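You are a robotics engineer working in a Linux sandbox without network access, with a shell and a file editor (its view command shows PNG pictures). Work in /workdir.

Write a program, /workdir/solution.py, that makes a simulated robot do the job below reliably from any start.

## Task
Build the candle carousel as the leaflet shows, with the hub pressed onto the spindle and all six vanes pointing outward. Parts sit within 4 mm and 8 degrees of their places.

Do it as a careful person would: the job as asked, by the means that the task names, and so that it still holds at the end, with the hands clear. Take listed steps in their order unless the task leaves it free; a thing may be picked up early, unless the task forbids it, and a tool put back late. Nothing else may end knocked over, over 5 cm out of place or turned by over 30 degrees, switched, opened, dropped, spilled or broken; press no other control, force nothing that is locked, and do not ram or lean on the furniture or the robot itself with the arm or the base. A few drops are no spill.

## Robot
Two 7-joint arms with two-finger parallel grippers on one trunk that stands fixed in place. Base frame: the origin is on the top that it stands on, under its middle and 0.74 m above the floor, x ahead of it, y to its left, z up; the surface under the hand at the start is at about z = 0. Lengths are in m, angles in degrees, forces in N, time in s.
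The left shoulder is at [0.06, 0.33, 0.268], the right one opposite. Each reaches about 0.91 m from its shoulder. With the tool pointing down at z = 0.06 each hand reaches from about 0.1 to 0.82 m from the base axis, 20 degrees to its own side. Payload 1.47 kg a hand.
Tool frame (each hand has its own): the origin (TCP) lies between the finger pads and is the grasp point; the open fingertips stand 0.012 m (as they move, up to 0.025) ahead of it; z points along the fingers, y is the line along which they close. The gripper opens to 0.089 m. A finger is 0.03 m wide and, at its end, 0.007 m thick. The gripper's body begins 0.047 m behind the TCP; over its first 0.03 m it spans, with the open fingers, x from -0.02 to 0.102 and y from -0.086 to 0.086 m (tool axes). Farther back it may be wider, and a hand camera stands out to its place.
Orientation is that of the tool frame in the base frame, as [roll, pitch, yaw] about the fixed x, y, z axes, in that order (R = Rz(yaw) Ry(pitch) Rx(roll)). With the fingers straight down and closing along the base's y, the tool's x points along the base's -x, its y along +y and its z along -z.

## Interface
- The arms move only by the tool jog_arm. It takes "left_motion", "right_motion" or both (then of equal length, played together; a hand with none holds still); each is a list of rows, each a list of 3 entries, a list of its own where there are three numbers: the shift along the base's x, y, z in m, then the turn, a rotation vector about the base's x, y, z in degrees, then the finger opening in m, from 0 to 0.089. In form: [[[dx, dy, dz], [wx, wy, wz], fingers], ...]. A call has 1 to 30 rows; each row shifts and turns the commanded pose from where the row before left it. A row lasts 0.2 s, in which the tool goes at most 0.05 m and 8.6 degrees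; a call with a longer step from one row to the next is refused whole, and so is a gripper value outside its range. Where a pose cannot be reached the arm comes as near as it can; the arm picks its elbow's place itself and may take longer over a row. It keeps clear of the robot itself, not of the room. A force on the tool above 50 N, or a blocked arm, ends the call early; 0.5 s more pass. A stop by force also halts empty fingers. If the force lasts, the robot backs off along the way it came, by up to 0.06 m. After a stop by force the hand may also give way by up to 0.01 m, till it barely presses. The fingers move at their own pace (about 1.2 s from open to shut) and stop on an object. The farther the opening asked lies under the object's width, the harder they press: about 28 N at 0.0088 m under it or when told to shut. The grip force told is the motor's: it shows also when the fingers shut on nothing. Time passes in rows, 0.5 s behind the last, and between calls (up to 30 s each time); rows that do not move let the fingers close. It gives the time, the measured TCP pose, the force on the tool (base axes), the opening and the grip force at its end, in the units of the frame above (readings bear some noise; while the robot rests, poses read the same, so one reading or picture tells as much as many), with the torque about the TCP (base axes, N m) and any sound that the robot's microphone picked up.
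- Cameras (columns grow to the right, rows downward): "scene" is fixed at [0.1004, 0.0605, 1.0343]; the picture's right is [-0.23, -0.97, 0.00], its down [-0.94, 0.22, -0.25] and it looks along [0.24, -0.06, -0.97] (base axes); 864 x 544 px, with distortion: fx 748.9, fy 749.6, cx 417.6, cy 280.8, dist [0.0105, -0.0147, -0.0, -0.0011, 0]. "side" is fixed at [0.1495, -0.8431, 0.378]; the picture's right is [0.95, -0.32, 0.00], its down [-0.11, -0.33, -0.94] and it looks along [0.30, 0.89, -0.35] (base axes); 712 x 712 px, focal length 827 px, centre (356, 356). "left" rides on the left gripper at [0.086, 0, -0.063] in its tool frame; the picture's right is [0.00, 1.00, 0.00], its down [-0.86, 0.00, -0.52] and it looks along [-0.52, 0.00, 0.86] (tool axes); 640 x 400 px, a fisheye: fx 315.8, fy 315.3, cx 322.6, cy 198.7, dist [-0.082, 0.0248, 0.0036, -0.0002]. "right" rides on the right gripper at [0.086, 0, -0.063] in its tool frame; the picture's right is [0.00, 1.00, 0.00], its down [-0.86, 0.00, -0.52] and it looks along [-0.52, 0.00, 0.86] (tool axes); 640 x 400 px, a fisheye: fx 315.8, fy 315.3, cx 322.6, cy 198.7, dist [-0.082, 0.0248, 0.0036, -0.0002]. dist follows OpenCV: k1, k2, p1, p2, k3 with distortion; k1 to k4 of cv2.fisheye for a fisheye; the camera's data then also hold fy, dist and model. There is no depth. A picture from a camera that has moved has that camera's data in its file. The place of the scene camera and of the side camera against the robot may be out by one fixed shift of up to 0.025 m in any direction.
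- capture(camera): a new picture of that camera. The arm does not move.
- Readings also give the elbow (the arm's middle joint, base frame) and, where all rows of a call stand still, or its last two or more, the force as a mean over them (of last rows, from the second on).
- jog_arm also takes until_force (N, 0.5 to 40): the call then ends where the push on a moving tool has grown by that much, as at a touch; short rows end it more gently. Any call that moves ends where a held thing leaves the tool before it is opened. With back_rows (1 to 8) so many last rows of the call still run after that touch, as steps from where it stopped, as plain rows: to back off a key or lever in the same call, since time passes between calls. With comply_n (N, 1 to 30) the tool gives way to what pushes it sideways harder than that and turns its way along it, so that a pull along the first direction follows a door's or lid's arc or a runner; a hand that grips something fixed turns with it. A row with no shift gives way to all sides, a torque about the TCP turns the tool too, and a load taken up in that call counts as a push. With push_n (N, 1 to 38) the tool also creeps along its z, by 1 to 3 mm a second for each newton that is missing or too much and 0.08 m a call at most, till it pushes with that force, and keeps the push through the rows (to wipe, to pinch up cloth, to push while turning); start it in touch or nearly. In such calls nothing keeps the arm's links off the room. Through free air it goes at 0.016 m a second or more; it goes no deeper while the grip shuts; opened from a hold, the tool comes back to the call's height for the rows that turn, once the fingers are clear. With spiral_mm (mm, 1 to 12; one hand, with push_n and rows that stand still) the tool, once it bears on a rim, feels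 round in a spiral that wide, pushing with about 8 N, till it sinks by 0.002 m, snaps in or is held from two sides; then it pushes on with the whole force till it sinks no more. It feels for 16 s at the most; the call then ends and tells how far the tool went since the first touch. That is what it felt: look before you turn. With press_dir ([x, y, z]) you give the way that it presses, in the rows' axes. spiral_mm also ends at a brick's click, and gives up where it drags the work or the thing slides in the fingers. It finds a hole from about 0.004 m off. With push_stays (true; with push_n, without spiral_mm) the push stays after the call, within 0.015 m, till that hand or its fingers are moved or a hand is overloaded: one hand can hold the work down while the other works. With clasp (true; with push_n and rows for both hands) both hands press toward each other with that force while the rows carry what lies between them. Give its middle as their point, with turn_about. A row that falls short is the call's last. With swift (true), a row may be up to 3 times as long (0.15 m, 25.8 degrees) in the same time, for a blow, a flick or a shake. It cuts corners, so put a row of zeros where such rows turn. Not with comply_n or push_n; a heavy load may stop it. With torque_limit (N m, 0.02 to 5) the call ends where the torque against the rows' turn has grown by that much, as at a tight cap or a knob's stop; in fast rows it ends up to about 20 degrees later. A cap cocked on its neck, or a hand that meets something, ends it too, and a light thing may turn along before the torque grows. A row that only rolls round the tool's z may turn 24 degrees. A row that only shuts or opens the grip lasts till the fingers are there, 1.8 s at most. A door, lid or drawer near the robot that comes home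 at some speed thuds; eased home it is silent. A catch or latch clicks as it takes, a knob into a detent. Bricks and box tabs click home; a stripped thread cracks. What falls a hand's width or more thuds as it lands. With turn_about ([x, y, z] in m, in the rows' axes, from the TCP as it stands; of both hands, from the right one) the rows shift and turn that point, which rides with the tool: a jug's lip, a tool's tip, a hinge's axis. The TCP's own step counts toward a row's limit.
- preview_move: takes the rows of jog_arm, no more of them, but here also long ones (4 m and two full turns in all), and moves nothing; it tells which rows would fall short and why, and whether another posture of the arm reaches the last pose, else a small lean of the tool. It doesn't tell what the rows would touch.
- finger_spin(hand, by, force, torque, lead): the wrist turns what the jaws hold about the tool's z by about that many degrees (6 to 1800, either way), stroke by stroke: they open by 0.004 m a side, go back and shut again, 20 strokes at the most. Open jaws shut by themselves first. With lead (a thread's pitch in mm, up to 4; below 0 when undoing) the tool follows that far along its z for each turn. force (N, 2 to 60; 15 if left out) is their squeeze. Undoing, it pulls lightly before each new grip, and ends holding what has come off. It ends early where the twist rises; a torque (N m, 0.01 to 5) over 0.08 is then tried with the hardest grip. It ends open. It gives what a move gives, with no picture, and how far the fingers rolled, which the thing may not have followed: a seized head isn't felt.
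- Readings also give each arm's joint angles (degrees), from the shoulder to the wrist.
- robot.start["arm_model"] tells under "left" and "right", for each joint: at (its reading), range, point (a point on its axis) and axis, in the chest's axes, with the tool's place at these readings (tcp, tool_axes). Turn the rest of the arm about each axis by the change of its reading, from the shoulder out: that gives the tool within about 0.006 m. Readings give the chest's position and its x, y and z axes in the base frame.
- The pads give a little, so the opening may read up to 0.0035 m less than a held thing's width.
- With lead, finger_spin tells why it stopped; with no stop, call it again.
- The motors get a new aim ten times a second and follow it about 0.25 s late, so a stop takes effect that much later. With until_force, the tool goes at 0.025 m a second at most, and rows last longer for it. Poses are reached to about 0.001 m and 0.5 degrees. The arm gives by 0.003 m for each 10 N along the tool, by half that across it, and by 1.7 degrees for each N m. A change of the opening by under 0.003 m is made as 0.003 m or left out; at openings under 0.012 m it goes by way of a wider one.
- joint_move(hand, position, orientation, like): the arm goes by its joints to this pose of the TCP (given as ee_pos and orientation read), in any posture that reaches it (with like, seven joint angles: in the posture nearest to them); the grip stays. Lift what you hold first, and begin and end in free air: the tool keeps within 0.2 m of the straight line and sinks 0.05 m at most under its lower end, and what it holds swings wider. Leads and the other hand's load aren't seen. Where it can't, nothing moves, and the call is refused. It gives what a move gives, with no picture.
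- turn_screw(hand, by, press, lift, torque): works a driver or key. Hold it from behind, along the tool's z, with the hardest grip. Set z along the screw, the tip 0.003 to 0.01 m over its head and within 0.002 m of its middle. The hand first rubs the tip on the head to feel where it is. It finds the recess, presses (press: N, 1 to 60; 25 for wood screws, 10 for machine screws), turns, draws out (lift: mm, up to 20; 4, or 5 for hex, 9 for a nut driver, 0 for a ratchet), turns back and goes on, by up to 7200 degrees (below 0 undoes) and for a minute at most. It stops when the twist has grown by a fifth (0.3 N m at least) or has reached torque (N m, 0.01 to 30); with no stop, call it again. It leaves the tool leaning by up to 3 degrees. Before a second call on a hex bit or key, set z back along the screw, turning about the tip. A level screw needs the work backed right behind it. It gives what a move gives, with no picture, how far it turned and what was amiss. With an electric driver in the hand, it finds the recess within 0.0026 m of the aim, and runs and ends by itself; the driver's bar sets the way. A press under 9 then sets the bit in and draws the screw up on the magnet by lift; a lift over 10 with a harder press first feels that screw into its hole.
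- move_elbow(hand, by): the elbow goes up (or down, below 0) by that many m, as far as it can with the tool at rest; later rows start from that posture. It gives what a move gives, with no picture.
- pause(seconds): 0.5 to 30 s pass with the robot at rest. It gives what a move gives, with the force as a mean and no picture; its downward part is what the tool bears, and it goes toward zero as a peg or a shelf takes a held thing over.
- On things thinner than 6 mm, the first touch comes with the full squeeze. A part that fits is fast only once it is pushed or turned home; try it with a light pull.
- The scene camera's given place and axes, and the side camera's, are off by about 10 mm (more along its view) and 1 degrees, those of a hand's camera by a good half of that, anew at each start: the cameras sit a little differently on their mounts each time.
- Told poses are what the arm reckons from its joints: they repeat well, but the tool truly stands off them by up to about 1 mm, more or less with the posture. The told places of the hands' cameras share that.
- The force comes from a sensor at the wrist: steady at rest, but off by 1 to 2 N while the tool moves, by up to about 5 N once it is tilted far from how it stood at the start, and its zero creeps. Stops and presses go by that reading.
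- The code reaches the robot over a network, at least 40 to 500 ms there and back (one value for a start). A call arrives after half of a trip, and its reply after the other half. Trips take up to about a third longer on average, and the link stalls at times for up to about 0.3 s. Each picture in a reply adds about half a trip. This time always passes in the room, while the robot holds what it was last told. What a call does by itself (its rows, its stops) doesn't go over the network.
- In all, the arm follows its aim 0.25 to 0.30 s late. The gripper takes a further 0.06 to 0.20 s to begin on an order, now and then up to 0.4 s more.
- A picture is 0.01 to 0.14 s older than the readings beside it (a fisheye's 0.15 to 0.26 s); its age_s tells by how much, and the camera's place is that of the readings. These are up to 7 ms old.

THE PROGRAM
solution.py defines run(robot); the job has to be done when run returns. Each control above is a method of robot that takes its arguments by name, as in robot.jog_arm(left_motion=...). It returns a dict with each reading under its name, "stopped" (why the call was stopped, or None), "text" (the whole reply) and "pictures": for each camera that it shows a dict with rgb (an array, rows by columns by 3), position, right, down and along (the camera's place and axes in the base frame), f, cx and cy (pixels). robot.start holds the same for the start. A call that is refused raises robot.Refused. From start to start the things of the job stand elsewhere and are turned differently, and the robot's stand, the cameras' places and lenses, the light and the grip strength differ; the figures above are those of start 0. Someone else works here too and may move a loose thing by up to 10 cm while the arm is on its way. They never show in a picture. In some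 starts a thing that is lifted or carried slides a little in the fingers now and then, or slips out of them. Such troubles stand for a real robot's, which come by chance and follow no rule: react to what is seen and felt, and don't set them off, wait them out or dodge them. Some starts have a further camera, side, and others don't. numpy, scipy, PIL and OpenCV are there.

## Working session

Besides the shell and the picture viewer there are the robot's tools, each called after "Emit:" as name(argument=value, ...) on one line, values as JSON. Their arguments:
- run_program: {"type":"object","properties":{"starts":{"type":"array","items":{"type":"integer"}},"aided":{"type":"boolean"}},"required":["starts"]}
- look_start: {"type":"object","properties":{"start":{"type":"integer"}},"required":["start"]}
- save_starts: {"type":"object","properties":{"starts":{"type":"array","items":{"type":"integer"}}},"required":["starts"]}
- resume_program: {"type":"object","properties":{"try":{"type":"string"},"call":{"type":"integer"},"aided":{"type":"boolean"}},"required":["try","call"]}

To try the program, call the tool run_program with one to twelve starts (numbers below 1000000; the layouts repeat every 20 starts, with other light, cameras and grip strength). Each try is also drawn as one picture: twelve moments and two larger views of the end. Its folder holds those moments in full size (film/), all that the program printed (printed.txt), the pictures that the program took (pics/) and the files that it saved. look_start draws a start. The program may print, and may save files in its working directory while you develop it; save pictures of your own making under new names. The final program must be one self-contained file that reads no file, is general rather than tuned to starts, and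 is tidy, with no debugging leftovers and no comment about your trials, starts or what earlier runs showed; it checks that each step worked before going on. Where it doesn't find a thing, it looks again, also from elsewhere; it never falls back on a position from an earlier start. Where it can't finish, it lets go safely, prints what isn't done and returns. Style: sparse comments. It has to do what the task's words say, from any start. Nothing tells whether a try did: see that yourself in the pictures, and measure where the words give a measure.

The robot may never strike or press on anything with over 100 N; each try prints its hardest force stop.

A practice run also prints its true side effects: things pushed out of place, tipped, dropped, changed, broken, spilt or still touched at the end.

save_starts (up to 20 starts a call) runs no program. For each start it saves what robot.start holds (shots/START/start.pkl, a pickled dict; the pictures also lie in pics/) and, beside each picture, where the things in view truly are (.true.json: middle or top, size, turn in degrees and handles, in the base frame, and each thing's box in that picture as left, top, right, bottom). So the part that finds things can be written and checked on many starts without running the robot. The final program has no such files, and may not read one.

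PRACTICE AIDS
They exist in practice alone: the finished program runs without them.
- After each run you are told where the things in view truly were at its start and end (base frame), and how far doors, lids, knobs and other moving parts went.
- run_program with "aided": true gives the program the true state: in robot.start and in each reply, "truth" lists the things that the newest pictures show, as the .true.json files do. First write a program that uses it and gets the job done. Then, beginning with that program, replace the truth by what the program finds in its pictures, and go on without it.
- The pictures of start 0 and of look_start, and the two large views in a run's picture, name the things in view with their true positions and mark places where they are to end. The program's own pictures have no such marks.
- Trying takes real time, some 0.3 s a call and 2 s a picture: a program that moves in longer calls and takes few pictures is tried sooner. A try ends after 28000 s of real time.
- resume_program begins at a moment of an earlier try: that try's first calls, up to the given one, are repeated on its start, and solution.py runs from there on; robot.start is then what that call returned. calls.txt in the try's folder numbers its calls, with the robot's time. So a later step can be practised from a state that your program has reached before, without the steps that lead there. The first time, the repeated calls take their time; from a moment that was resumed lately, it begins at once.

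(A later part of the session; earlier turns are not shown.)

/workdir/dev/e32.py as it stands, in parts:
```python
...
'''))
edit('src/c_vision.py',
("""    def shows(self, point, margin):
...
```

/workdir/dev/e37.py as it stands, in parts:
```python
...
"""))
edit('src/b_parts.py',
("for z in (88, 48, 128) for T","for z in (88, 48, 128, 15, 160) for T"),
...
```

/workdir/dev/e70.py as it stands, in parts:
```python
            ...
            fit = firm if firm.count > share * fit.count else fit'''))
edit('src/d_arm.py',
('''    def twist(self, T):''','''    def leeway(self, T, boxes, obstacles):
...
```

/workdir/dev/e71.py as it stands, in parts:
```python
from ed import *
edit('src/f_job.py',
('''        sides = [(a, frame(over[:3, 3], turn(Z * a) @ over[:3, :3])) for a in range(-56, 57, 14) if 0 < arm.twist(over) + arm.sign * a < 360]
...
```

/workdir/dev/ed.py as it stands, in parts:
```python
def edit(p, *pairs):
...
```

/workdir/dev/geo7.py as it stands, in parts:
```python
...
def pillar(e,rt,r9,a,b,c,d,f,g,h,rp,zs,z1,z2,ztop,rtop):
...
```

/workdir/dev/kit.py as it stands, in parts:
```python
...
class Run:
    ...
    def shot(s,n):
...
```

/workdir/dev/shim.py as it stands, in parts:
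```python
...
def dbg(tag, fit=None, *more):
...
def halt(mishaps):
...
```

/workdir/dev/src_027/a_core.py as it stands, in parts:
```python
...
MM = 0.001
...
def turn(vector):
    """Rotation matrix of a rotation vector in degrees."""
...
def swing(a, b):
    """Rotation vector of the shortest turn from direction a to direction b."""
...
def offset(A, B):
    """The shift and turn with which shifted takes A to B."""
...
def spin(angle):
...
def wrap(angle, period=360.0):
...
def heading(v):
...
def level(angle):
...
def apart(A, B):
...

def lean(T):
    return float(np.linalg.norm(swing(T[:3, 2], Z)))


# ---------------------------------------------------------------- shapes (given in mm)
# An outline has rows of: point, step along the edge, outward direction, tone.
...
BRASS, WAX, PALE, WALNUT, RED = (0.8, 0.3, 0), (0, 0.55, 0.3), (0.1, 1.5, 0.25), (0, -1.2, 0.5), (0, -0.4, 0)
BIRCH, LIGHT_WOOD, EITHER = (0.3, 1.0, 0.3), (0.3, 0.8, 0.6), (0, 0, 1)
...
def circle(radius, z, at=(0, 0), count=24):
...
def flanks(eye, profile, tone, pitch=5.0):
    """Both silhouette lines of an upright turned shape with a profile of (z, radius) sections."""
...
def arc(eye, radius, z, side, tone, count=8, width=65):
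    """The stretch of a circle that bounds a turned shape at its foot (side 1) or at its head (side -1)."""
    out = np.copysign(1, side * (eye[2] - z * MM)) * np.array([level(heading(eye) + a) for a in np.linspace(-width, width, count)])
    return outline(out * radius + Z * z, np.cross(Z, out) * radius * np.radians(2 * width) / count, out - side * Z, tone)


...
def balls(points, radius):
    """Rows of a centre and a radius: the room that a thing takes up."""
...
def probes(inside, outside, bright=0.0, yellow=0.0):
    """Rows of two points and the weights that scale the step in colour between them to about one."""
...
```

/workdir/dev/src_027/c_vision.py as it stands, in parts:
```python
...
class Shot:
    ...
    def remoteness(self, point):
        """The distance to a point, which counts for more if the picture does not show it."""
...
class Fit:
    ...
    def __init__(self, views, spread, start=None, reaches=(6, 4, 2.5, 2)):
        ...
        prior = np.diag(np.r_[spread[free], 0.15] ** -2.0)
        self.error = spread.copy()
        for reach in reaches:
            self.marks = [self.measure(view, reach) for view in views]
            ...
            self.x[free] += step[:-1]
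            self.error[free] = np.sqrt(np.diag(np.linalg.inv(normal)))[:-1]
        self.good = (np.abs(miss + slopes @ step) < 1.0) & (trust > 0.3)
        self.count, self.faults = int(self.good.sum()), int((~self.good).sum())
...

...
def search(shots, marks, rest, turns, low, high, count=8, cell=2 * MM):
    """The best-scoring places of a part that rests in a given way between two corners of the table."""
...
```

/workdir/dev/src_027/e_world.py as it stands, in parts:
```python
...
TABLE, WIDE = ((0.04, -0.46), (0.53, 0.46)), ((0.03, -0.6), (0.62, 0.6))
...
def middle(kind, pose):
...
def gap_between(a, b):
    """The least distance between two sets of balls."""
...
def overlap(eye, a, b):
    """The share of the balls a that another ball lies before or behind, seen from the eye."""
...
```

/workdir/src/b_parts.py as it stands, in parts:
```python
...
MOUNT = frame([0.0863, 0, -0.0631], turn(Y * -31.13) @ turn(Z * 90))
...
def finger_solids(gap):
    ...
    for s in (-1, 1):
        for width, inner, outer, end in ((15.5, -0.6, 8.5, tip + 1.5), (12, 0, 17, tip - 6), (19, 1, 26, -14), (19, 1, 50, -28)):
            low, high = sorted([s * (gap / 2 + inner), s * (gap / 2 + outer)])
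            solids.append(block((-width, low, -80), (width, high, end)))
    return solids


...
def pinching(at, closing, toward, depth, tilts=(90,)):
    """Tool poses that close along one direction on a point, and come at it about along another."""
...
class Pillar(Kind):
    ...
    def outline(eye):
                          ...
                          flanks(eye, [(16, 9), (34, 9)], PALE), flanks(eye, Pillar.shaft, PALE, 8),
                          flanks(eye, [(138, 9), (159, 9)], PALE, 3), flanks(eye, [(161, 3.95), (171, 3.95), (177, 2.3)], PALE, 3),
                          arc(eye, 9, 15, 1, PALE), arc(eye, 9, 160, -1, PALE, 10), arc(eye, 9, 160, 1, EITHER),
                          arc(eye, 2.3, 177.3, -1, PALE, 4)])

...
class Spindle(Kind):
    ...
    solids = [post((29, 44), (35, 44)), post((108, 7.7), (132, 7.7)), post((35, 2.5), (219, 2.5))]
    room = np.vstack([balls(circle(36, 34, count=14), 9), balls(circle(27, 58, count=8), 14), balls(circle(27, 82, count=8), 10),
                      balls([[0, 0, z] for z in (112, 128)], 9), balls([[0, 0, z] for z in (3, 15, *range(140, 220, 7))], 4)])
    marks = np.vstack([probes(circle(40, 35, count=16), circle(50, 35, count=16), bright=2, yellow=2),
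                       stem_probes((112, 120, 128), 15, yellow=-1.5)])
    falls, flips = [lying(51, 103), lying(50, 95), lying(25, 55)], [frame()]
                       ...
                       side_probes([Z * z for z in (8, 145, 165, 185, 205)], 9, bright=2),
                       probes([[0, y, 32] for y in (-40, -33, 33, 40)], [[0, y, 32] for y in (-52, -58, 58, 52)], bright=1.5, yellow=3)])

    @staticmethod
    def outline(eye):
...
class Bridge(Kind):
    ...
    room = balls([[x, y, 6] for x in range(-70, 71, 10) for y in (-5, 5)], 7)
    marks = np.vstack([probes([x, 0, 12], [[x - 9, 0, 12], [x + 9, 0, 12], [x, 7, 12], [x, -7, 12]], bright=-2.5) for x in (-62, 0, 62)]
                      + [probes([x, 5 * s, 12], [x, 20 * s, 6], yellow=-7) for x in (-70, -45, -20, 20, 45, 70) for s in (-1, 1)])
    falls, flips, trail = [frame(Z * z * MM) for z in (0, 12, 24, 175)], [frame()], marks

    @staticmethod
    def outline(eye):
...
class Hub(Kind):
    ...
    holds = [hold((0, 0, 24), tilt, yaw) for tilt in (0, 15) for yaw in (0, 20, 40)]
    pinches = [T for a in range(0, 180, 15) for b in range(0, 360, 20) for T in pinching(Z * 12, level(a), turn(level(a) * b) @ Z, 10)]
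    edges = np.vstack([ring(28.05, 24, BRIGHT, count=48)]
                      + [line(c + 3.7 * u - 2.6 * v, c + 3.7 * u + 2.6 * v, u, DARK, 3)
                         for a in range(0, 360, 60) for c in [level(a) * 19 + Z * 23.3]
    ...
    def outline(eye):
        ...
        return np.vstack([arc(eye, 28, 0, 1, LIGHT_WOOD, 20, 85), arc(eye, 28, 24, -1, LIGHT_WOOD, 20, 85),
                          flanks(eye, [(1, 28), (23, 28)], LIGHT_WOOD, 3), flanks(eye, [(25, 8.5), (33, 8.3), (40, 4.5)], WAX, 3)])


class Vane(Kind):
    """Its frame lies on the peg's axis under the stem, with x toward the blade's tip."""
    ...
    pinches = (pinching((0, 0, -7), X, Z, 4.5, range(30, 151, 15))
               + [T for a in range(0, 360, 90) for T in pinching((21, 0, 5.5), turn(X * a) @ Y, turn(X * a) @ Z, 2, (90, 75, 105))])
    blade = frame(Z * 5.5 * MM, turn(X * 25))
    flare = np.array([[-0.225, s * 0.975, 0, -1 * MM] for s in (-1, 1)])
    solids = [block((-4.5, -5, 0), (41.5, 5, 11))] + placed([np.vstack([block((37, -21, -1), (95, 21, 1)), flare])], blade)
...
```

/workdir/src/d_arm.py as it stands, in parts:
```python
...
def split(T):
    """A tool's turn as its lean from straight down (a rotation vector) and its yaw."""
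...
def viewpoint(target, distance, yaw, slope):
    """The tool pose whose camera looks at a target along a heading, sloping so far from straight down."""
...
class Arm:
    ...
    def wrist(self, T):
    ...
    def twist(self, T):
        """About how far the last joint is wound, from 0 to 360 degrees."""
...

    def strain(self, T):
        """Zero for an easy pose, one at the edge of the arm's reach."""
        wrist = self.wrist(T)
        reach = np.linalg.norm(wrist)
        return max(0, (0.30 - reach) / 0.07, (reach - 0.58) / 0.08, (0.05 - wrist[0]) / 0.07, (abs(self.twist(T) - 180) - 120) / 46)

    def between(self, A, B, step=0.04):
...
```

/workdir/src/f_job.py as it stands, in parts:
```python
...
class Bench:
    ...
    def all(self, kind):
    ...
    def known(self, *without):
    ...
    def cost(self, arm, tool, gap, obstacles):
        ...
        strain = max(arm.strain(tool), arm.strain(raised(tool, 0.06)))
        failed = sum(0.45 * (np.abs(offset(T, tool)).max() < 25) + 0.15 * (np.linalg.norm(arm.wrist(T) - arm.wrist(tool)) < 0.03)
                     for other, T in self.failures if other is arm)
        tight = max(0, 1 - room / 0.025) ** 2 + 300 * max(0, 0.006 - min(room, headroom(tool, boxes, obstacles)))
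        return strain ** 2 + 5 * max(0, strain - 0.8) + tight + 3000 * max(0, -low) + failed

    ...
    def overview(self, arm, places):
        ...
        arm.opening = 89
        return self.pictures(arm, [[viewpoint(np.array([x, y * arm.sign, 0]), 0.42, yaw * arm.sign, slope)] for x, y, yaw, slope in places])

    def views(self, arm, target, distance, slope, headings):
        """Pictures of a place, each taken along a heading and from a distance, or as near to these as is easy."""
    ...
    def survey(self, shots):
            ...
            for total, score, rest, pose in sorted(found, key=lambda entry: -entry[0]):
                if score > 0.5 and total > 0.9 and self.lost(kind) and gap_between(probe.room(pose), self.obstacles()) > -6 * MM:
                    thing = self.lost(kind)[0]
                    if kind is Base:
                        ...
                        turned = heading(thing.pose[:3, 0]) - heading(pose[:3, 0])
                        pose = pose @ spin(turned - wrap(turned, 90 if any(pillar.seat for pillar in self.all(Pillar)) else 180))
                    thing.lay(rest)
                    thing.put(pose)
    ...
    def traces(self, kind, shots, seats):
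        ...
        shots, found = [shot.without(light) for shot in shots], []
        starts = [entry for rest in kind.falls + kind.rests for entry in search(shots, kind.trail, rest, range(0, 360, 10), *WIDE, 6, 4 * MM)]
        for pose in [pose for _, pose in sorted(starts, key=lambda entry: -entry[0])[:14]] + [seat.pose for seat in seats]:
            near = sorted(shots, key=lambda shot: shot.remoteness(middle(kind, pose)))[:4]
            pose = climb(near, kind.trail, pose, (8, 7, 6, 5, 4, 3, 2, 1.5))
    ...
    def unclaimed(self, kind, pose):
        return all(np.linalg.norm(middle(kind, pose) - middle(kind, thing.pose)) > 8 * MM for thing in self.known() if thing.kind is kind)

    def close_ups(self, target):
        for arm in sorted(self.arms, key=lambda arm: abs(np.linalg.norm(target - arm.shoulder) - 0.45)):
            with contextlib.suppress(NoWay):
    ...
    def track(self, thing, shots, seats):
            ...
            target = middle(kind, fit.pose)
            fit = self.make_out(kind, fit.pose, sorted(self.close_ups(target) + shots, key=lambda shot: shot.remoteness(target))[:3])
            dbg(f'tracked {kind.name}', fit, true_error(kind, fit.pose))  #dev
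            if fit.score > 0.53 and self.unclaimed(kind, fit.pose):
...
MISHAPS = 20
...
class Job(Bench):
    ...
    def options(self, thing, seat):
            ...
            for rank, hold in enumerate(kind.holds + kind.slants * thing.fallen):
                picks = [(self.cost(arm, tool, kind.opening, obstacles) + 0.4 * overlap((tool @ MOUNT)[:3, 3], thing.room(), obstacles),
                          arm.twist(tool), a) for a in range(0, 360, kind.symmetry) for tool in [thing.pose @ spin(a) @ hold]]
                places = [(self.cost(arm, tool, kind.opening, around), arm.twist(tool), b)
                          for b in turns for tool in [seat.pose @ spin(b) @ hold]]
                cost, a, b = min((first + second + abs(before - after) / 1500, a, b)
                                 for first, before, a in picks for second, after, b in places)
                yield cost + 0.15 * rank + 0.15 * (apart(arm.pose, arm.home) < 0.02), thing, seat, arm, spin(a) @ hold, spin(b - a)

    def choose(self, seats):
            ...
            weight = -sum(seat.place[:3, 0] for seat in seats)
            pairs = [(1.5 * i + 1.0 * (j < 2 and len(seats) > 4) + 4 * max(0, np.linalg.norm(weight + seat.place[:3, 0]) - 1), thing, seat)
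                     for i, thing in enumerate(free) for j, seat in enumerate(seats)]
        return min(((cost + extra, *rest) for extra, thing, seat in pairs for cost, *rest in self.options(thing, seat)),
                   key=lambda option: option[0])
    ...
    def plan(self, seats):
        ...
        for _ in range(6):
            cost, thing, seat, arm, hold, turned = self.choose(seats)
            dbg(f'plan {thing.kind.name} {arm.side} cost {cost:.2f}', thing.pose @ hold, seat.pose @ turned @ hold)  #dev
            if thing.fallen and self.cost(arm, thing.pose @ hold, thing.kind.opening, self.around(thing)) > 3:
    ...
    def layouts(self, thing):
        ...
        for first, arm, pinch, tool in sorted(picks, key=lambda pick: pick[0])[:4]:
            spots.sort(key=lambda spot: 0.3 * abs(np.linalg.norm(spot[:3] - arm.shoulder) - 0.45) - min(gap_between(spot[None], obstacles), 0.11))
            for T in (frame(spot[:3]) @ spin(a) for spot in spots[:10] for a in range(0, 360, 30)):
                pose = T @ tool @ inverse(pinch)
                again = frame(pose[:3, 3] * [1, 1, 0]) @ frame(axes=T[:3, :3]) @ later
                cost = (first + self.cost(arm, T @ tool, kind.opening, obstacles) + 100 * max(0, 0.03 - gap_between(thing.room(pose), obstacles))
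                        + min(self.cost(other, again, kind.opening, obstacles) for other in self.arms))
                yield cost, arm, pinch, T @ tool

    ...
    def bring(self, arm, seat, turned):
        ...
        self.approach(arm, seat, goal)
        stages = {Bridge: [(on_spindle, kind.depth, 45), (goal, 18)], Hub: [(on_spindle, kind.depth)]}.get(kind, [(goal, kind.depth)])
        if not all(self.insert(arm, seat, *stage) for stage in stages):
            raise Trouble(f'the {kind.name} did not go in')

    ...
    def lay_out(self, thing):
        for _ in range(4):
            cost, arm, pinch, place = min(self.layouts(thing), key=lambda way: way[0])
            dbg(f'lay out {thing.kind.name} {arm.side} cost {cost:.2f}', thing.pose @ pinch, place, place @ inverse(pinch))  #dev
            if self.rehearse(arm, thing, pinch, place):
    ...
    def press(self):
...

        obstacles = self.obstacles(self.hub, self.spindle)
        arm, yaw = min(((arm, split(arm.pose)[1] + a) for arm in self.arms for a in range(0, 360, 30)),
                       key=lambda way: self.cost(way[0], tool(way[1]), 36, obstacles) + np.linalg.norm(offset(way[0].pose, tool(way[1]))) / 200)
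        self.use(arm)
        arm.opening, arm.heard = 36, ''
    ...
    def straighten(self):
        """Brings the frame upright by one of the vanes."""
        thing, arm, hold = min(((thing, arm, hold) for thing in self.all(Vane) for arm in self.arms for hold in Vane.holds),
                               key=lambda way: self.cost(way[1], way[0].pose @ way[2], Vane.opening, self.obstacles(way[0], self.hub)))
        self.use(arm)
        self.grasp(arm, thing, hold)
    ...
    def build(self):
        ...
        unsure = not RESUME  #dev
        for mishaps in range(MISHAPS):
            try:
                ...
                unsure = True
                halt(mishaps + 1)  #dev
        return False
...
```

```bash
cd /workdir/dev; cat > e72.py <<'EOF'
from ed import *
edit('src/a_core.py',
('''def lean(T):
    return float(np.linalg.norm(swing(T[:3, 2], Z)))


''',''),
('''    out = np.copysign(1, side * (eye[2] - z * MM)) * np.array([level(heading(eye) + a) for a in np.linspace(-width, width, count)])
''','''    out = np.array([level(heading(eye) + a) for a in np.linspace(-width, width, count)])
    out *= np.copysign(1, side * (eye[2] - z * MM))
'''))
edit('src/c_vision.py',
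('''        self.error = spread.copy()
''',''),
('''            self.error[free] = np.sqrt(np.diag(np.linalg.inv(normal)))[:-1]
''',''))
edit('src/b_parts.py',
('''        for width, inner, outer, end in ((15.5, -0.6, 8.5, tip + 1.5), (12, 0, 17, tip - 6), (19, 1, 26, -14), (19, 1, 50, -28)):
''','''        for width, inner, outer, end in ((15.5, -0.6, 8.5, tip + 1.5), (12, 0, 17, tip - 6),
                                         (19, 1, 26, -14), (19, 1, 50, -28)):
'''),
('''                          flanks(eye, [(138, 9), (159, 9)], PALE, 3), flanks(eye, [(161, 3.95), (171, 3.95), (177, 2.3)], PALE, 3),
''','''                          flanks(eye, [(138, 9), (159, 9)], PALE, 3),
                          flanks(eye, [(161, 3.95), (171, 3.95), (177, 2.3)], PALE, 3),
'''),
('''    room = np.vstack([balls(circle(36, 34, count=14), 9), balls(circle(27, 58, count=8), 14), balls(circle(27, 82, count=8), 10),
                      balls([[0, 0, z] for z in (112, 128)], 9), balls([[0, 0, z] for z in (3, 15, *range(140, 220, 7))], 4)])
''','''    room = np.vstack([balls(circle(36, 34, count=14), 9), balls(circle(27, 58, count=8), 14),
                      balls(circle(27, 82, count=8), 10), balls([[0, 0, z] for z in (112, 128)], 9),
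                      balls([[0, 0, z] for z in (3, 15, *range(140, 220, 7))], 4)])
'''),
('''                       probes([[0, y, 32] for y in (-40, -33, 33, 40)], [[0, y, 32] for y in (-52, -58, 58, 52)], bright=1.5, yellow=3)])
''','''                       probes([[0, y, 32] for y in (-40, -33, 33, 40)], [[0, y, 32] for y in (-52, -58, 58, 52)],
                              bright=1.5, yellow=3)])
'''),
('''    marks = np.vstack([probes([x, 0, 12], [[x - 9, 0, 12], [x + 9, 0, 12], [x, 7, 12], [x, -7, 12]], bright=-2.5) for x in (-62, 0, 62)]
                      + [probes([x, 5 * s, 12], [x, 20 * s, 6], yellow=-7) for x in (-70, -45, -20, 20, 45, 70) for s in (-1, 1)])
''','''    marks = np.vstack([probes([x, 0, 12], [[x - 9, 0, 12], [x + 9, 0, 12], [x, 7, 12], [x, -7, 12]], bright=-2.5)
                       for x in (-62, 0, 62)]
                      + [probes([x, 5 * s, 12], [x, 20 * s, 6], yellow=-7)
                         for x in (-70, -45, -20, 20, 45, 70) for s in (-1, 1)])
'''),
('''    pinches = [T for a in range(0, 180, 15) for b in range(0, 360, 20) for T in pinching(Z * 12, level(a), turn(level(a) * b) @ Z, 10)]
''','''    pinches = [T for a in range(0, 180, 15) for b in range(0, 360, 20)
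               for T in pinching(Z * 12, level(a), turn(level(a) * b) @ Z, 10)]
'''),
('''                          flanks(eye, [(1, 28), (23, 28)], LIGHT_WOOD, 3), flanks(eye, [(25, 8.5), (33, 8.3), (40, 4.5)], WAX, 3)])
''','''                          flanks(eye, [(1, 28), (23, 28)], LIGHT_WOOD, 3),
                          flanks(eye, [(25, 8.5), (33, 8.3), (40, 4.5)], WAX, 3)])
'''),
('''               + [T for a in range(0, 360, 90) for T in pinching((21, 0, 5.5), turn(X * a) @ Y, turn(X * a) @ Z, 2, (90, 75, 105))])
''','''               + [T for a in range(0, 360, 90)
                  for T in pinching((21, 0, 5.5), turn(X * a) @ Y, turn(X * a) @ Z, 2, (90, 75, 105))])
'''))
edit('src/d_arm.py',
('''        reach = np.linalg.norm(wrist)
        return max(0, (0.30 - reach) / 0.07, (reach - 0.58) / 0.08, (0.05 - wrist[0]) / 0.07, (abs(self.twist(T) - 180) - 120) / 46)
''','''        reach, wound = np.linalg.norm(wrist), abs(self.twist(T) - 180)
        return max(0, (0.30 - reach) / 0.07, (reach - 0.58) / 0.08, (0.05 - wrist[0]) / 0.07, (wound - 120) / 46)
'''))
edit('src/f_job.py',
('''        failed = sum(0.45 * (np.abs(offset(T, tool)).max() < 25) + 0.15 * (np.linalg.norm(arm.wrist(T) - arm.wrist(tool)) < 0.03)
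                     for other, T in self.failures if other is arm)
''','''        failed = sum(0.45 * (np.abs(offset(T, tool)).max() < 25)
                     + 0.15 * (np.linalg.norm(arm.wrist(T) - arm.wrist(tool)) < 0.03)
                     for other, T in self.failures if other is arm)
'''),
('''        return self.pictures(arm, [[viewpoint(np.array([x, y * arm.sign, 0]), 0.42, yaw * arm.sign, slope)] for x, y, yaw, slope in places])
''','''        return self.pictures(arm, [[viewpoint(np.array([x, y * arm.sign, 0]), 0.42, yaw * arm.sign, slope)]
                                   for x, y, yaw, slope in places])
'''),
('''                if score > 0.5 and total > 0.9 and self.lost(kind) and gap_between(probe.room(pose), self.obstacles()) > -6 * MM:
''','''                vacant = gap_between(probe.room(pose), self.obstacles()) > -6 * MM
                if score > 0.5 and total > 0.9 and vacant and self.lost(kind):
'''),
('''                        pose = pose @ spin(turned - wrap(turned, 90 if any(pillar.seat for pillar in self.all(Pillar)) else 180))
''','''                        period = 90 if any(pillar.seat for pillar in self.all(Pillar)) else 180
                        pose = pose @ spin(turned - wrap(turned, period))
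'''),
('''        starts = [entry for rest in kind.falls + kind.rests for entry in search(shots, kind.trail, rest, range(0, 360, 10), *WIDE, 6, 4 * MM)]
''','''        starts = [entry for rest in kind.falls + kind.rests
                  for entry in search(shots, kind.trail, rest, range(0, 360, 10), *WIDE, 6, 4 * MM)]
'''),
('''        return all(np.linalg.norm(middle(kind, pose) - middle(kind, thing.pose)) > 8 * MM for thing in self.known() if thing.kind is kind)
''','''        return all(np.linalg.norm(middle(kind, pose) - middle(kind, thing.pose)) > 8 * MM
                   for thing in self.known() if thing.kind is kind)
'''),
('''            fit = self.make_out(kind, fit.pose, sorted(self.close_ups(target) + shots, key=lambda shot: shot.remoteness(target))[:3])
''','''            near = sorted(self.close_ups(target) + shots, key=lambda shot: shot.remoteness(target))[:3]
            fit = self.make_out(kind, fit.pose, near)
'''),
('''                picks = [(self.cost(arm, tool, kind.opening, obstacles) + 0.4 * overlap((tool @ MOUNT)[:3, 3], thing.room(), obstacles),
                          arm.twist(tool), a) for a in range(0, 360, kind.symmetry) for tool in [thing.pose @ spin(a) @ hold]]
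''','''                picks = [(self.cost(arm, tool, kind.opening, obstacles)
                          + 0.4 * overlap((tool @ MOUNT)[:3, 3], thing.room(), obstacles), arm.twist(tool), a)
                         for a in range(0, 360, kind.symmetry) for tool in [thing.pose @ spin(a) @ hold]]
'''),
('''                yield cost + 0.15 * rank + 0.15 * (apart(arm.pose, arm.home) < 0.02), thing, seat, arm, spin(a) @ hold, spin(b - a)
''','''                parked = apart(arm.pose, arm.home) < 0.02
                yield cost + 0.15 * (rank + parked), thing, seat, arm, spin(a) @ hold, spin(b - a)
'''),
('''            pairs = [(1.5 * i + 1.0 * (j < 2 and len(seats) > 4) + 4 * max(0, np.linalg.norm(weight + seat.place[:3, 0]) - 1), thing, seat)
                     for i, thing in enumerate(free) for j, seat in enumerate(seats)]
''','''            tipping = [max(0, np.linalg.norm(weight + seat.place[:3, 0]) - 1) for seat in seats]
            pairs = [(1.5 * i + (j < 2 and len(seats) > 4) + 4 * tipping[j], thing, seat)
                     for i, thing in enumerate(free) for j, seat in enumerate(seats)]
'''),
('''            spots.sort(key=lambda spot: 0.3 * abs(np.linalg.norm(spot[:3] - arm.shoulder) - 0.45) - min(gap_between(spot[None], obstacles), 0.11))
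''','''            spots.sort(key=lambda spot: 0.3 * arm.stretch(spot[:3]) - min(gap_between(spot[None], obstacles), 0.11))
'''),
('''key=lambda arm: abs(np.linalg.norm(target - arm.shoulder) - 0.45)):''','''key=lambda arm: arm.stretch(target)):'''),
('''                cost = (first + self.cost(arm, T @ tool, kind.opening, obstacles) + 100 * max(0, 0.03 - gap_between(thing.room(pose), obstacles))
''','''                cost = (first + self.cost(arm, T @ tool, kind.opening, obstacles)
                        + 100 * max(0, 0.03 - gap_between(thing.room(pose), obstacles))
'''),
('''        stages = {Bridge: [(on_spindle, kind.depth, 45), (goal, 18)], Hub: [(on_spindle, kind.depth)]}.get(kind, [(goal, kind.depth)])
        if not all(self.insert(arm, seat, *stage) for stage in stages):
''','''        stages = {Bridge: [(on_spindle, kind.depth, 45), (goal, 18)], Hub: [(on_spindle, kind.depth)]}
        if not all(self.insert(arm, seat, *stage) for stage in stages.get(kind, [(goal, kind.depth)])):
'''),
('''        obstacles = self.obstacles(self.hub, self.spindle)
        arm, yaw = min(((arm, split(arm.pose)[1] + a) for arm in self.arms for a in range(0, 360, 30)),
                       key=lambda way: self.cost(way[0], tool(way[1]), 36, obstacles) + np.linalg.norm(offset(way[0].pose, tool(way[1]))) / 200)
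''','''        def effort(way):
            arm, yaw = way
            return self.cost(arm, tool(yaw), 36, obstacles) + np.linalg.norm(offset(arm.pose, tool(yaw))) / 200

        obstacles = self.obstacles(self.hub, self.spindle)
        arm, yaw = min(((arm, split(arm.pose)[1] + a) for arm in self.arms for a in range(0, 360, 30)), key=effort)
'''),
('''        thing, arm, hold = min(((thing, arm, hold) for thing in self.all(Vane) for arm in self.arms for hold in Vane.holds),
                               key=lambda way: self.cost(way[1], way[0].pose @ way[2], Vane.opening, self.obstacles(way[0], self.hub)))
''','''        ways = [(self.cost(arm, thing.pose @ hold, Vane.opening, self.obstacles(thing, self.hub)), thing, arm, hold)
                for thing in self.all(Vane) for arm in self.arms for hold in Vane.holds]
        _, thing, arm, hold = min(ways, key=lambda way: way[0])
'''),
('''            cost, thing, seat, arm, hold, turned = self.choose(seats)
            dbg(f'plan {thing.kind.name} {arm.side} cost {cost:.2f}\'''','''            _, thing, seat, arm, hold, turned = self.choose(seats)
            dbg(f'plan {thing.kind.name} {arm.side} cost {_:.2f}\''''),
('''            cost, arm, pinch, place = min(self.layouts(thing), key=lambda way: way[0])
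            dbg(f'lay out {thing.kind.name} {arm.side} cost {cost:.2f}\'''','''            _, arm, pinch, place = min(self.layouts(thing), key=lambda way: way[0])
            dbg(f'lay out {thing.kind.name} {arm.side} cost {_:.2f}\''''),
('for mishaps in range(MISHAPS):','for _ in range(MISHAPS):'),('halt(mishaps + 1)','halt(_ + 1)'))
edit('src/d_arm.py',('''    def strain(self, T):''','''    def stretch(self, point):
        """How far a point lies off the handiest distance from the shoulder."""
        return abs(np.linalg.norm(point - self.shoulder) - 0.45)

    def strain(self, T):'''))
EOF
PYTHONPATH=. python3 e72.py; cd ..; python3 build.py final; python3 dev/unused.py; python3 build.py; cd dev; python3 plan.py 3 2>&1 | tail -5 | cut -c1-200
```

```text
1798 lines
never loaded: ['_', 'run']
outline {'eye'}
outline {'eye'}
{120: 32, 130: 0, 140: 0}
1990 lines
3 pL0:17/101 pL0:75/52 sL0:77/36 bR0:28/6 tR10:11/12 tL10:11/12 tL10:11/12 tL10:48/12 hL0:15/-4 vR22:23/22 vL12:21/19!0.9 vR12:29/19 vR2:30/4 vR2:78/4 vR22:76/4!1.0
```

Emit:
run_program(starts=[172,173,174,175,176,177,178,179])

```text
start 172: the program ran to its end; ended at 683 s after 442 calls; force stops 0; side effects: none; picture: runs/030_start172/film.png
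truly, at the start (base frame, m): carousel base middle [0.304, -0.016, 0.02], turned -78.0 degrees; pillar middle [0.44, 0.385, 0.094], turned -90.0 degrees; pillar middle [0.44, 0.335, 0.094], turned -90.0 degrees; beeswax taper middle [0.44, 0.28, 0.044], turned -90.0 degrees; beeswax taper middle [0.44, 0.238, 0.044], turned -90.0 degrees; beeswax taper middle [0.44, 0.196, 0.044], turned -90.0 degrees; beeswax taper middle [0.44, 0.154, 0.044], turned -90.0 degrees; tree spindle middle [0.295, 0.35, 0.114], turned -90.0 degrees; top bridge middle [0.304, 0.257, 0.006], turned -14.0 degrees; vane middle [0.273, -0.206, 0.026], turned -90.0 degrees; vane middle [0.335, -0.206, 0.026], turned -90.0 degrees; vane middle [0.397, -0.206, 0.026], turned -90.0 degrees; vane middle [0.273, -0.348, 0.026], turned -90.0 degrees; vane middle [0.335, -0.348, 0.026], turned -90.0 degrees; vane middle [0.397, -0.348, 0.026], turned -90.0 degrees; vane hub middle [0.263, 0.15, 0.021], turned -91.0 degrees
truly, at the end (base frame, m): carousel base middle [0.304, -0.016, 0.02], turned -78.0 degrees; pillar middle [0.317, -0.076, 0.096], turned -149.0 degrees; pillar middle [0.291, 0.045, 0.096], turned -138.0 degrees; beeswax taper middle [0.372, -0.06, 0.062], turned -139.0 degrees; beeswax taper middle [0.349, 0.053, 0.062], turned -168.0 degrees; beeswax taper middle [0.235, 0.029, 0.062], turned 163.0 degrees; beeswax taper middle [0.259, -0.084, 0.062], turned 161.0 degrees; tree spindle middle [0.304, -0.015, 0.116], turned -151.0 degrees; top bridge middle [0.304, -0.015, 0.172], turned 102.0 degrees; vane middle [0.315, 0.049, 0.224], turned 82.0 degrees; vane middle [0.245, -0.039, 0.225], turned -158.0 degrees; vane middle [0.356, -0.055, 0.224], turned -38.0 degrees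; vane middle [0.365, 0.009, 0.224], turned 22.0 degrees; vane middle [0.296, -0.079, 0.225], turned -98.0 degrees; vane middle [0.254, 0.025, 0.225], turned 142.0 degrees; vane hub middle [0.305, -0.015, 0.223], turned -98.0 degrees
The carousel is built.
calls 442 pics 94 wall 745 cpu 57

start 173: the program ran to its end; ended at 848 s after 549 calls; force stops 0; side effects: none; picture: runs/030_start173/film.png
truly, at the start (base frame, m): carousel base middle [0.347, -0.023, 0.02], turned -88.0 degrees; pillar middle [0.44, 0.385, 0.094], turned -90.0 degrees; pillar middle [0.44, 0.335, 0.094], turned -90.0 degrees; beeswax taper middle [0.44, 0.28, 0.044], turned -90.0 degrees; beeswax taper middle [0.44, 0.238, 0.044], turned -90.0 degrees; beeswax taper middle [0.44, 0.196, 0.044], turned -90.0 degrees; beeswax taper middle [0.44, 0.154, 0.044], turned -90.0 degrees; tree spindle middle [0.295, 0.35, 0.114], turned -90.0 degrees; top bridge middle [0.309, 0.16, 0.006], turned 2.0 degrees; vane middle [0.273, -0.206, 0.026], turned -90.0 degrees; vane middle [0.335, -0.206, 0.026], turned -90.0 degrees; vane middle [0.397, -0.206, 0.026], turned -90.0 degrees; vane middle [0.273, -0.348, 0.026], turned -90.0 degrees; vane middle [0.335, -0.348, 0.026], turned -90.0 degrees; vane middle [0.397, -0.348, 0.026], turned -90.0 degrees; vane hub middle [0.178, 0.074, 0.021], turned -65.0 degrees
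truly, at the end (base frame, m): carousel base middle [0.347, -0.023, 0.02], turned -88.0 degrees; pillar middle [0.345, 0.038, 0.096], turned -148.0 degrees; pillar middle [0.349, -0.085, 0.096], turned -148.0 degrees; beeswax taper middle [0.291, -0.083, 0.062], turned -163.0 degrees; beeswax taper middle [0.287, 0.032, 0.062], turned 167.0 degrees; beeswax taper middle [0.407, -0.079, 0.062], turned -103.0 degrees; beeswax taper middle [0.403, 0.036, 0.062], turned -28.0 degrees; tree spindle middle [0.348, -0.024, 0.116], turned -146.0 degrees; top bridge middle [0.348, -0.024, 0.172], turned 92.0 degrees; vane middle [0.364, 0.039, 0.225], turned 76.0 degrees; vane middle [0.286, -0.042, 0.225], turned -164.0 degrees; vane middle [0.411, -0.006, 0.224], turned 16.0 degrees; vane middle [0.333, -0.087, 0.224], turned -104.0 degrees; vane middle [0.395, -0.069, 0.224], turned -44.0 degrees; vane middle [0.302, 0.021, 0.225], turned 136.0 degrees; vane hub middle [0.348, -0.024, 0.223], turned -44.0 degrees
Setback: a taper is missing
Setback: the left arm fell short
The carousel is built.
calls 549 pics 122 wall 875 cpu 62

start 174: the program ran to its end; ended at 836 s after 432 calls; force stops 0; side effects: none; picture: runs/030_start174/film.png
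truly, at the start (base frame, m): carousel base middle [0.336, -0.018, 0.02], turned -89.0 degrees; pillar middle [0.44, 0.385, 0.094], turned -90.0 degrees; pillar middle [0.44, 0.335, 0.094], turned -90.0 degrees; beeswax taper middle [0.44, 0.28, 0.044], turned -90.0 degrees; beeswax taper middle [0.44, 0.238, 0.044], turned -90.0 degrees; beeswax taper middle [0.44, 0.196, 0.044], turned -90.0 degrees; beeswax taper middle [0.44, 0.154, 0.044], turned -90.0 degrees; tree spindle middle [0.295, 0.35, 0.114], turned -90.0 degrees; top bridge middle [0.312, 0.181, 0.006], turned 26.0 degrees; vane middle [0.273, -0.206, 0.026], turned -90.0 degrees; vane middle [0.335, -0.206, 0.026], turned -90.0 degrees; vane middle [0.397, -0.206, 0.026], turned -90.0 degrees; vane middle [0.273, -0.348, 0.026], turned -90.0 degrees; vane middle [0.335, -0.348, 0.026], turned -90.0 degrees; vane middle [0.397, -0.348, 0.026], turned -90.0 degrees; vane hub middle [0.189, 0.133, 0.021], turned -95.0 degrees
truly, at the end (base frame, m): carousel base middle [0.336, -0.018, 0.02], turned -89.0 degrees; pillar middle [0.335, 0.044, 0.096], turned -149.0 degrees; pillar middle [0.338, -0.08, 0.096], turned -149.0 degrees; beeswax taper middle [0.279, -0.078, 0.062], turned 167.0 degrees; beeswax taper middle [0.396, -0.075, 0.062], turned -59.0 degrees; beeswax taper middle [0.277, 0.038, 0.062], turned 151.0 degrees; beeswax taper middle [0.393, 0.041, 0.062], turned -29.0 degrees; tree spindle middle [0.336, -0.018, 0.116], turned -149.0 degrees; top bridge middle [0.337, -0.018, 0.172], turned 91.0 degrees; vane middle [0.351, 0.045, 0.225], turned 78.0 degrees; vane middle [0.275, -0.038, 0.225], turned -162.0 degrees; vane middle [0.398, 0.002, 0.225], turned 18.0 degrees; vane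 middle [0.323, -0.081, 0.225], turned -102.0 degrees; vane middle [0.385, -0.061, 0.225], turned -42.0 degrees; vane middle [0.288, 0.025, 0.225], turned 138.0 degrees; vane hub middle [0.337, -0.018, 0.223], turned -102.0 degrees
The carousel is built.
calls 432 pics 94 wall 855 cpu 57

start 175: the program ran to its end; ended at 779 s after 440 calls; force stops 0; side effects: none; picture: runs/030_start175/film.png
truly, at the start (base frame, m): carousel base middle [0.36, -0.018, 0.02], turned -95.0 degrees; pillar middle [0.44, 0.385, 0.094], turned -90.0 degrees; pillar middle [0.44, 0.335, 0.094], turned -90.0 degrees; beeswax taper middle [0.44, 0.28, 0.044], turned -90.0 degrees; beeswax taper middle [0.44, 0.238, 0.044], turned -90.0 degrees; beeswax taper middle [0.44, 0.196, 0.044], turned -90.0 degrees; beeswax taper middle [0.44, 0.154, 0.044], turned -90.0 degrees; tree spindle middle [0.295, 0.35, 0.114], turned -90.0 degrees; top bridge middle [0.234, 0.223, 0.006], turned -18.0 degrees; vane middle [0.273, -0.206, 0.026], turned -90.0 degrees; vane middle [0.335, -0.206, 0.026], turned -90.0 degrees; vane middle [0.397, -0.206, 0.026], turned -90.0 degrees; vane middle [0.273, -0.348, 0.026], turned -90.0 degrees; vane middle [0.335, -0.348, 0.026], turned -90.0 degrees; vane middle [0.397, -0.348, 0.026], turned -90.0 degrees; vane hub middle [0.189, 0.105, 0.021], turned -125.0 degrees
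truly, at the end (base frame, m): carousel base middle [0.36, -0.018, 0.02], turned -95.0 degrees; pillar middle [0.367, 0.043, 0.096], turned -140.0 degrees; pillar middle [0.355, -0.08, 0.096], turned -140.0 degrees; beeswax taper middle [0.297, -0.071, 0.062], turned 163.0 degrees; beeswax taper middle [0.308, 0.045, 0.062], turned 175.0 degrees; beeswax taper middle [0.413, -0.082, 0.062], turned -36.0 degrees; beeswax taper middle [0.423, 0.034, 0.062], turned -35.0 degrees; tree spindle middle [0.361, -0.018, 0.116], turned -138.0 degrees; top bridge middle [0.361, -0.018, 0.172], turned 85.0 degrees; vane middle [0.376, 0.046, 0.224], turned 77.0 degrees; vane middle [0.299, -0.037, 0.225], turned -163.0 degrees; vane middle [0.423, 0.002, 0.224], turned 17.0 degrees; vane middle [0.348, -0.081, 0.225], turned -103.0 degrees; vane middle [0.409, -0.061, 0.225], turned -43.0 degrees; vane middle [0.314, 0.027, 0.225], turned 137.0 degrees; vane hub middle [0.361, -0.017, 0.223], turned -163.0 degrees
The carousel is built.
calls 440 pics 94 wall 834 cpu 57

start 176: the program ran to its end; ended at 748 s after 438 calls; force stops 0; side effects: none; picture: runs/030_start176/film.png
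truly, at the start (base frame, m): carousel base middle [0.329, -0.017, 0.02], turned -87.0 degrees; pillar middle [0.44, 0.385, 0.094], turned -90.0 degrees; pillar middle [0.44, 0.335, 0.094], turned -90.0 degrees; beeswax taper middle [0.44, 0.28, 0.044], turned -90.0 degrees; beeswax taper middle [0.44, 0.238, 0.044], turned -90.0 degrees; beeswax taper middle [0.44, 0.196, 0.044], turned -90.0 degrees; beeswax taper middle [0.44, 0.154, 0.044], turned -90.0 degrees; tree spindle middle [0.295, 0.35, 0.114], turned -90.0 degrees; top bridge middle [0.285, 0.253, 0.006], turned 4.0 degrees; vane middle [0.273, -0.206, 0.026], turned -90.0 degrees; vane middle [0.335, -0.206, 0.026], turned -90.0 degrees; vane middle [0.397, -0.206, 0.026], turned -90.0 degrees; vane middle [0.273, -0.348, 0.026], turned -90.0 degrees; vane middle [0.335, -0.348, 0.026], turned -90.0 degrees; vane middle [0.397, -0.348, 0.026], turned -90.0 degrees; vane hub middle [0.194, 0.154, 0.021], turned -81.0 degrees
truly, at the end (base frame, m): carousel base middle [0.329, -0.017, 0.02], turned -87.0 degrees; pillar middle [0.326, 0.045, 0.096], turned -148.0 degrees; pillar middle [0.332, -0.079, 0.096], turned -148.0 degrees; beeswax taper middle [0.274, -0.078, 0.062], turned 167.0 degrees; beeswax taper middle [0.269, 0.038, 0.062], turned 167.0 degrees; beeswax taper middle [0.39, -0.073, 0.062], turned -118.0 degrees; beeswax taper middle [0.385, 0.043, 0.062], turned -27.0 degrees; tree spindle middle [0.33, -0.017, 0.116], turned -145.0 degrees; top bridge middle [0.33, -0.017, 0.172], turned -87.0 degrees; vane middle [0.343, 0.047, 0.224], turned 79.0 degrees; vane middle [0.269, -0.038, 0.225], turned -161.0 degrees; vane middle [0.38, -0.059, 0.224], turned -41.0 degrees; vane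 middle [0.392, 0.005, 0.224], turned 19.0 degrees; vane middle [0.319, -0.08, 0.225], turned -101.0 degrees; vane middle [0.282, 0.026, 0.225], turned 139.0 degrees; vane hub middle [0.33, -0.016, 0.223], turned -101.0 degrees
The carousel is built.
calls 438 pics 94 wall 780 cpu 57

start 177: the program ran to its end; ended at 720 s after 436 calls; force stops 0; side effects: none; picture: runs/030_start177/film.png
truly, at the start (base frame, m): carousel base middle [0.345, -0.003, 0.02], turned -91.0 degrees; pillar middle [0.44, 0.385, 0.094], turned -90.0 degrees; pillar middle [0.44, 0.335, 0.094], turned -90.0 degrees; beeswax taper middle [0.44, 0.28, 0.044], turned -90.0 degrees; beeswax taper middle [0.44, 0.238, 0.044], turned -90.0 degrees; beeswax taper middle [0.44, 0.196, 0.044], turned -90.0 degrees; beeswax taper middle [0.44, 0.154, 0.044], turned -90.0 degrees; tree spindle middle [0.295, 0.35, 0.114], turned -90.0 degrees; top bridge middle [0.211, 0.233, 0.006], turned 4.0 degrees; vane middle [0.273, -0.206, 0.026], turned -90.0 degrees; vane middle [0.335, -0.206, 0.026], turned -90.0 degrees; vane middle [0.397, -0.206, 0.026], turned -90.0 degrees; vane middle [0.273, -0.348, 0.026], turned -90.0 degrees; vane middle [0.335, -0.348, 0.026], turned -90.0 degrees; vane middle [0.397, -0.348, 0.026], turned -90.0 degrees; vane hub middle [0.334, 0.152, 0.021], turned -79.0 degrees
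truly, at the end (base frame, m): carousel base middle [0.345, -0.003, 0.02], turned -91.0 degrees; pillar middle [0.345, -0.065, 0.096], turned -150.0 degrees; pillar middle [0.346, 0.059, 0.096], turned -136.0 degrees; beeswax taper middle [0.287, -0.06, 0.062], turned 164.0 degrees; beeswax taper middle [0.288, 0.055, 0.062], turned -166.0 degrees; beeswax taper middle [0.403, -0.062, 0.062], turned -90.0 degrees; beeswax taper middle [0.404, 0.054, 0.062], turned -30.0 degrees; tree spindle middle [0.346, -0.003, 0.116], turned -150.0 degrees; top bridge middle [0.346, -0.003, 0.172], turned 90.0 degrees; vane middle [0.336, -0.067, 0.225], turned -100.0 degrees; vane middle [0.286, -0.026, 0.225], turned -160.0 degrees; vane middle [0.407, 0.019, 0.224], turned 20.0 degrees; vane middle [0.358, 0.06, 0.225], turned 80.0 degrees; vane middle [0.297, 0.038, 0.225], turned 140.0 degrees; vane middle [0.396, -0.045, 0.224], turned -40.0 degrees; vane hub middle [0.346, -0.003, 0.223], turned -100.0 degrees
The carousel is built.
calls 436 pics 94 wall 775 cpu 55

start 178: the program ran to its end; ended at 1200 s after 729 calls; force stops 0; side effects: none; picture: runs/030_start178/film.png
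truly, at the start (base frame, m): carousel base middle [0.314, -0.018, 0.02], turned -78.0 degrees; pillar middle [0.44, 0.385, 0.094], turned -90.0 degrees; pillar middle [0.44, 0.335, 0.094], turned -90.0 degrees; beeswax taper middle [0.44, 0.28, 0.044], turned -90.0 degrees; beeswax taper middle [0.44, 0.238, 0.044], turned -90.0 degrees; beeswax taper middle [0.44, 0.196, 0.044], turned -90.0 degrees; beeswax taper middle [0.44, 0.154, 0.044], turned -90.0 degrees; tree spindle middle [0.295, 0.35, 0.114], turned -90.0 degrees; top bridge middle [0.247, 0.245, 0.006], turned 6.0 degrees; vane middle [0.273, -0.206, 0.026], turned -90.0 degrees; vane middle [0.335, -0.206, 0.026], turned -90.0 degrees; vane middle [0.397, -0.206, 0.026], turned -90.0 degrees; vane middle [0.273, -0.348, 0.026], turned -90.0 degrees; vane middle [0.335, -0.348, 0.026], turned -90.0 degrees; vane middle [0.397, -0.348, 0.026], turned -90.0 degrees; vane hub middle [0.252, 0.154, 0.021], turned -91.0 degrees
truly, at the end (base frame, m): carousel base middle [0.314, -0.018, 0.02], turned -78.0 degrees; pillar middle [0.327, -0.079, 0.096], turned -152.0 degrees; pillar middle [0.301, 0.042, 0.096], turned -137.0 degrees; beeswax taper middle [0.383, -0.062, 0.062], turned -162.0 degrees; beeswax taper middle [0.245, 0.027, 0.062], turned 162.0 degrees; beeswax taper middle [0.269, -0.087, 0.062], turned 163.0 degrees; beeswax taper middle [0.358, 0.051, 0.062], turned -17.0 degrees; tree spindle middle [0.314, -0.018, 0.116], turned -154.0 degrees; top bridge middle [0.314, -0.018, 0.172], turned -78.0 degrees; vane middle [0.325, 0.046, 0.225], turned 80.0 degrees; vane middle [0.253, -0.041, 0.225], turned -160.0 degrees; vane middle [0.364, -0.059, 0.224], turned -40.0 degrees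; vane middle [0.375, 0.004, 0.224], turned 20.0 degrees; vane middle [0.303, -0.082, 0.225], turned -100.0 degrees; vane middle [0.264, 0.023, 0.225], turned 140.0 degrees; vane hub middle [0.314, -0.018, 0.223], turned -100.0 degrees
Setback: a vane is not on its seat
Setback: the hub is not where it was
Setback: a bridge is not in sight
Setback: no hand could bring the vane to its place as it lay
The carousel is built.
calls 729 pics 172 wall 1208 cpu 121

start 179: the program ran to its end; ended at 797 s after 430 calls; force stops 0; side effects: none; picture: runs/030_start179/film.png
truly, at the start (base frame, m): carousel base middle [0.372, -0.017, 0.02], turned -94.0 degrees; pillar middle [0.44, 0.385, 0.094], turned -90.0 degrees; pillar middle [0.44, 0.335, 0.094], turned -90.0 degrees; beeswax taper middle [0.44, 0.28, 0.044], turned -90.0 degrees; beeswax taper middle [0.44, 0.238, 0.044], turned -90.0 degrees; beeswax taper middle [0.44, 0.196, 0.044], turned -90.0 degrees; beeswax taper middle [0.44, 0.154, 0.044], turned -90.0 degrees; tree spindle middle [0.295, 0.35, 0.114], turned -90.0 degrees; top bridge middle [0.29, 0.209, 0.006], turned -21.0 degrees; vane middle [0.273, -0.206, 0.026], turned -90.0 degrees; vane middle [0.335, -0.206, 0.026], turned -90.0 degrees; vane middle [0.397, -0.206, 0.026], turned -90.0 degrees; vane middle [0.273, -0.348, 0.026], turned -90.0 degrees; vane middle [0.335, -0.348, 0.026], turned -90.0 degrees; vane middle [0.397, -0.348, 0.026], turned -90.0 degrees; vane hub middle [0.188, 0.109, 0.021], turned -114.0 degrees
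truly, at the end (base frame, m): carousel base middle [0.372, -0.017, 0.02], turned -94.0 degrees; pillar middle [0.377, 0.045, 0.096], turned -138.0 degrees; pillar middle [0.368, -0.079, 0.096], turned -139.0 degrees; beeswax taper middle [0.31, -0.07, 0.062], turned 161.0 degrees; beeswax taper middle [0.318, 0.045, 0.062], turned 175.0 degrees; beeswax taper middle [0.426, -0.079, 0.062], turned -34.0 degrees; beeswax taper middle [0.435, 0.037, 0.062], turned -35.0 degrees; tree spindle middle [0.373, -0.017, 0.116], turned -139.0 degrees; top bridge middle [0.373, -0.017, 0.172], turned -94.0 degrees; vane middle [0.358, -0.08, 0.225], turned -104.0 degrees; vane middle [0.436, 0.0, 0.224], turned 16.0 degrees; vane middle [0.311, -0.035, 0.225], turned -164.0 degrees; vane middle [0.39, 0.046, 0.225], turned 76.0 degrees; vane middle [0.42, -0.062, 0.224], turned -44.0 degrees; vane middle [0.327, 0.028, 0.225], turned 136.0 degrees; vane hub middle [0.374, -0.017, 0.223], turned -164.0 degrees
The carousel is built.
calls 430 pics 94 wall 806 cpu 56
```

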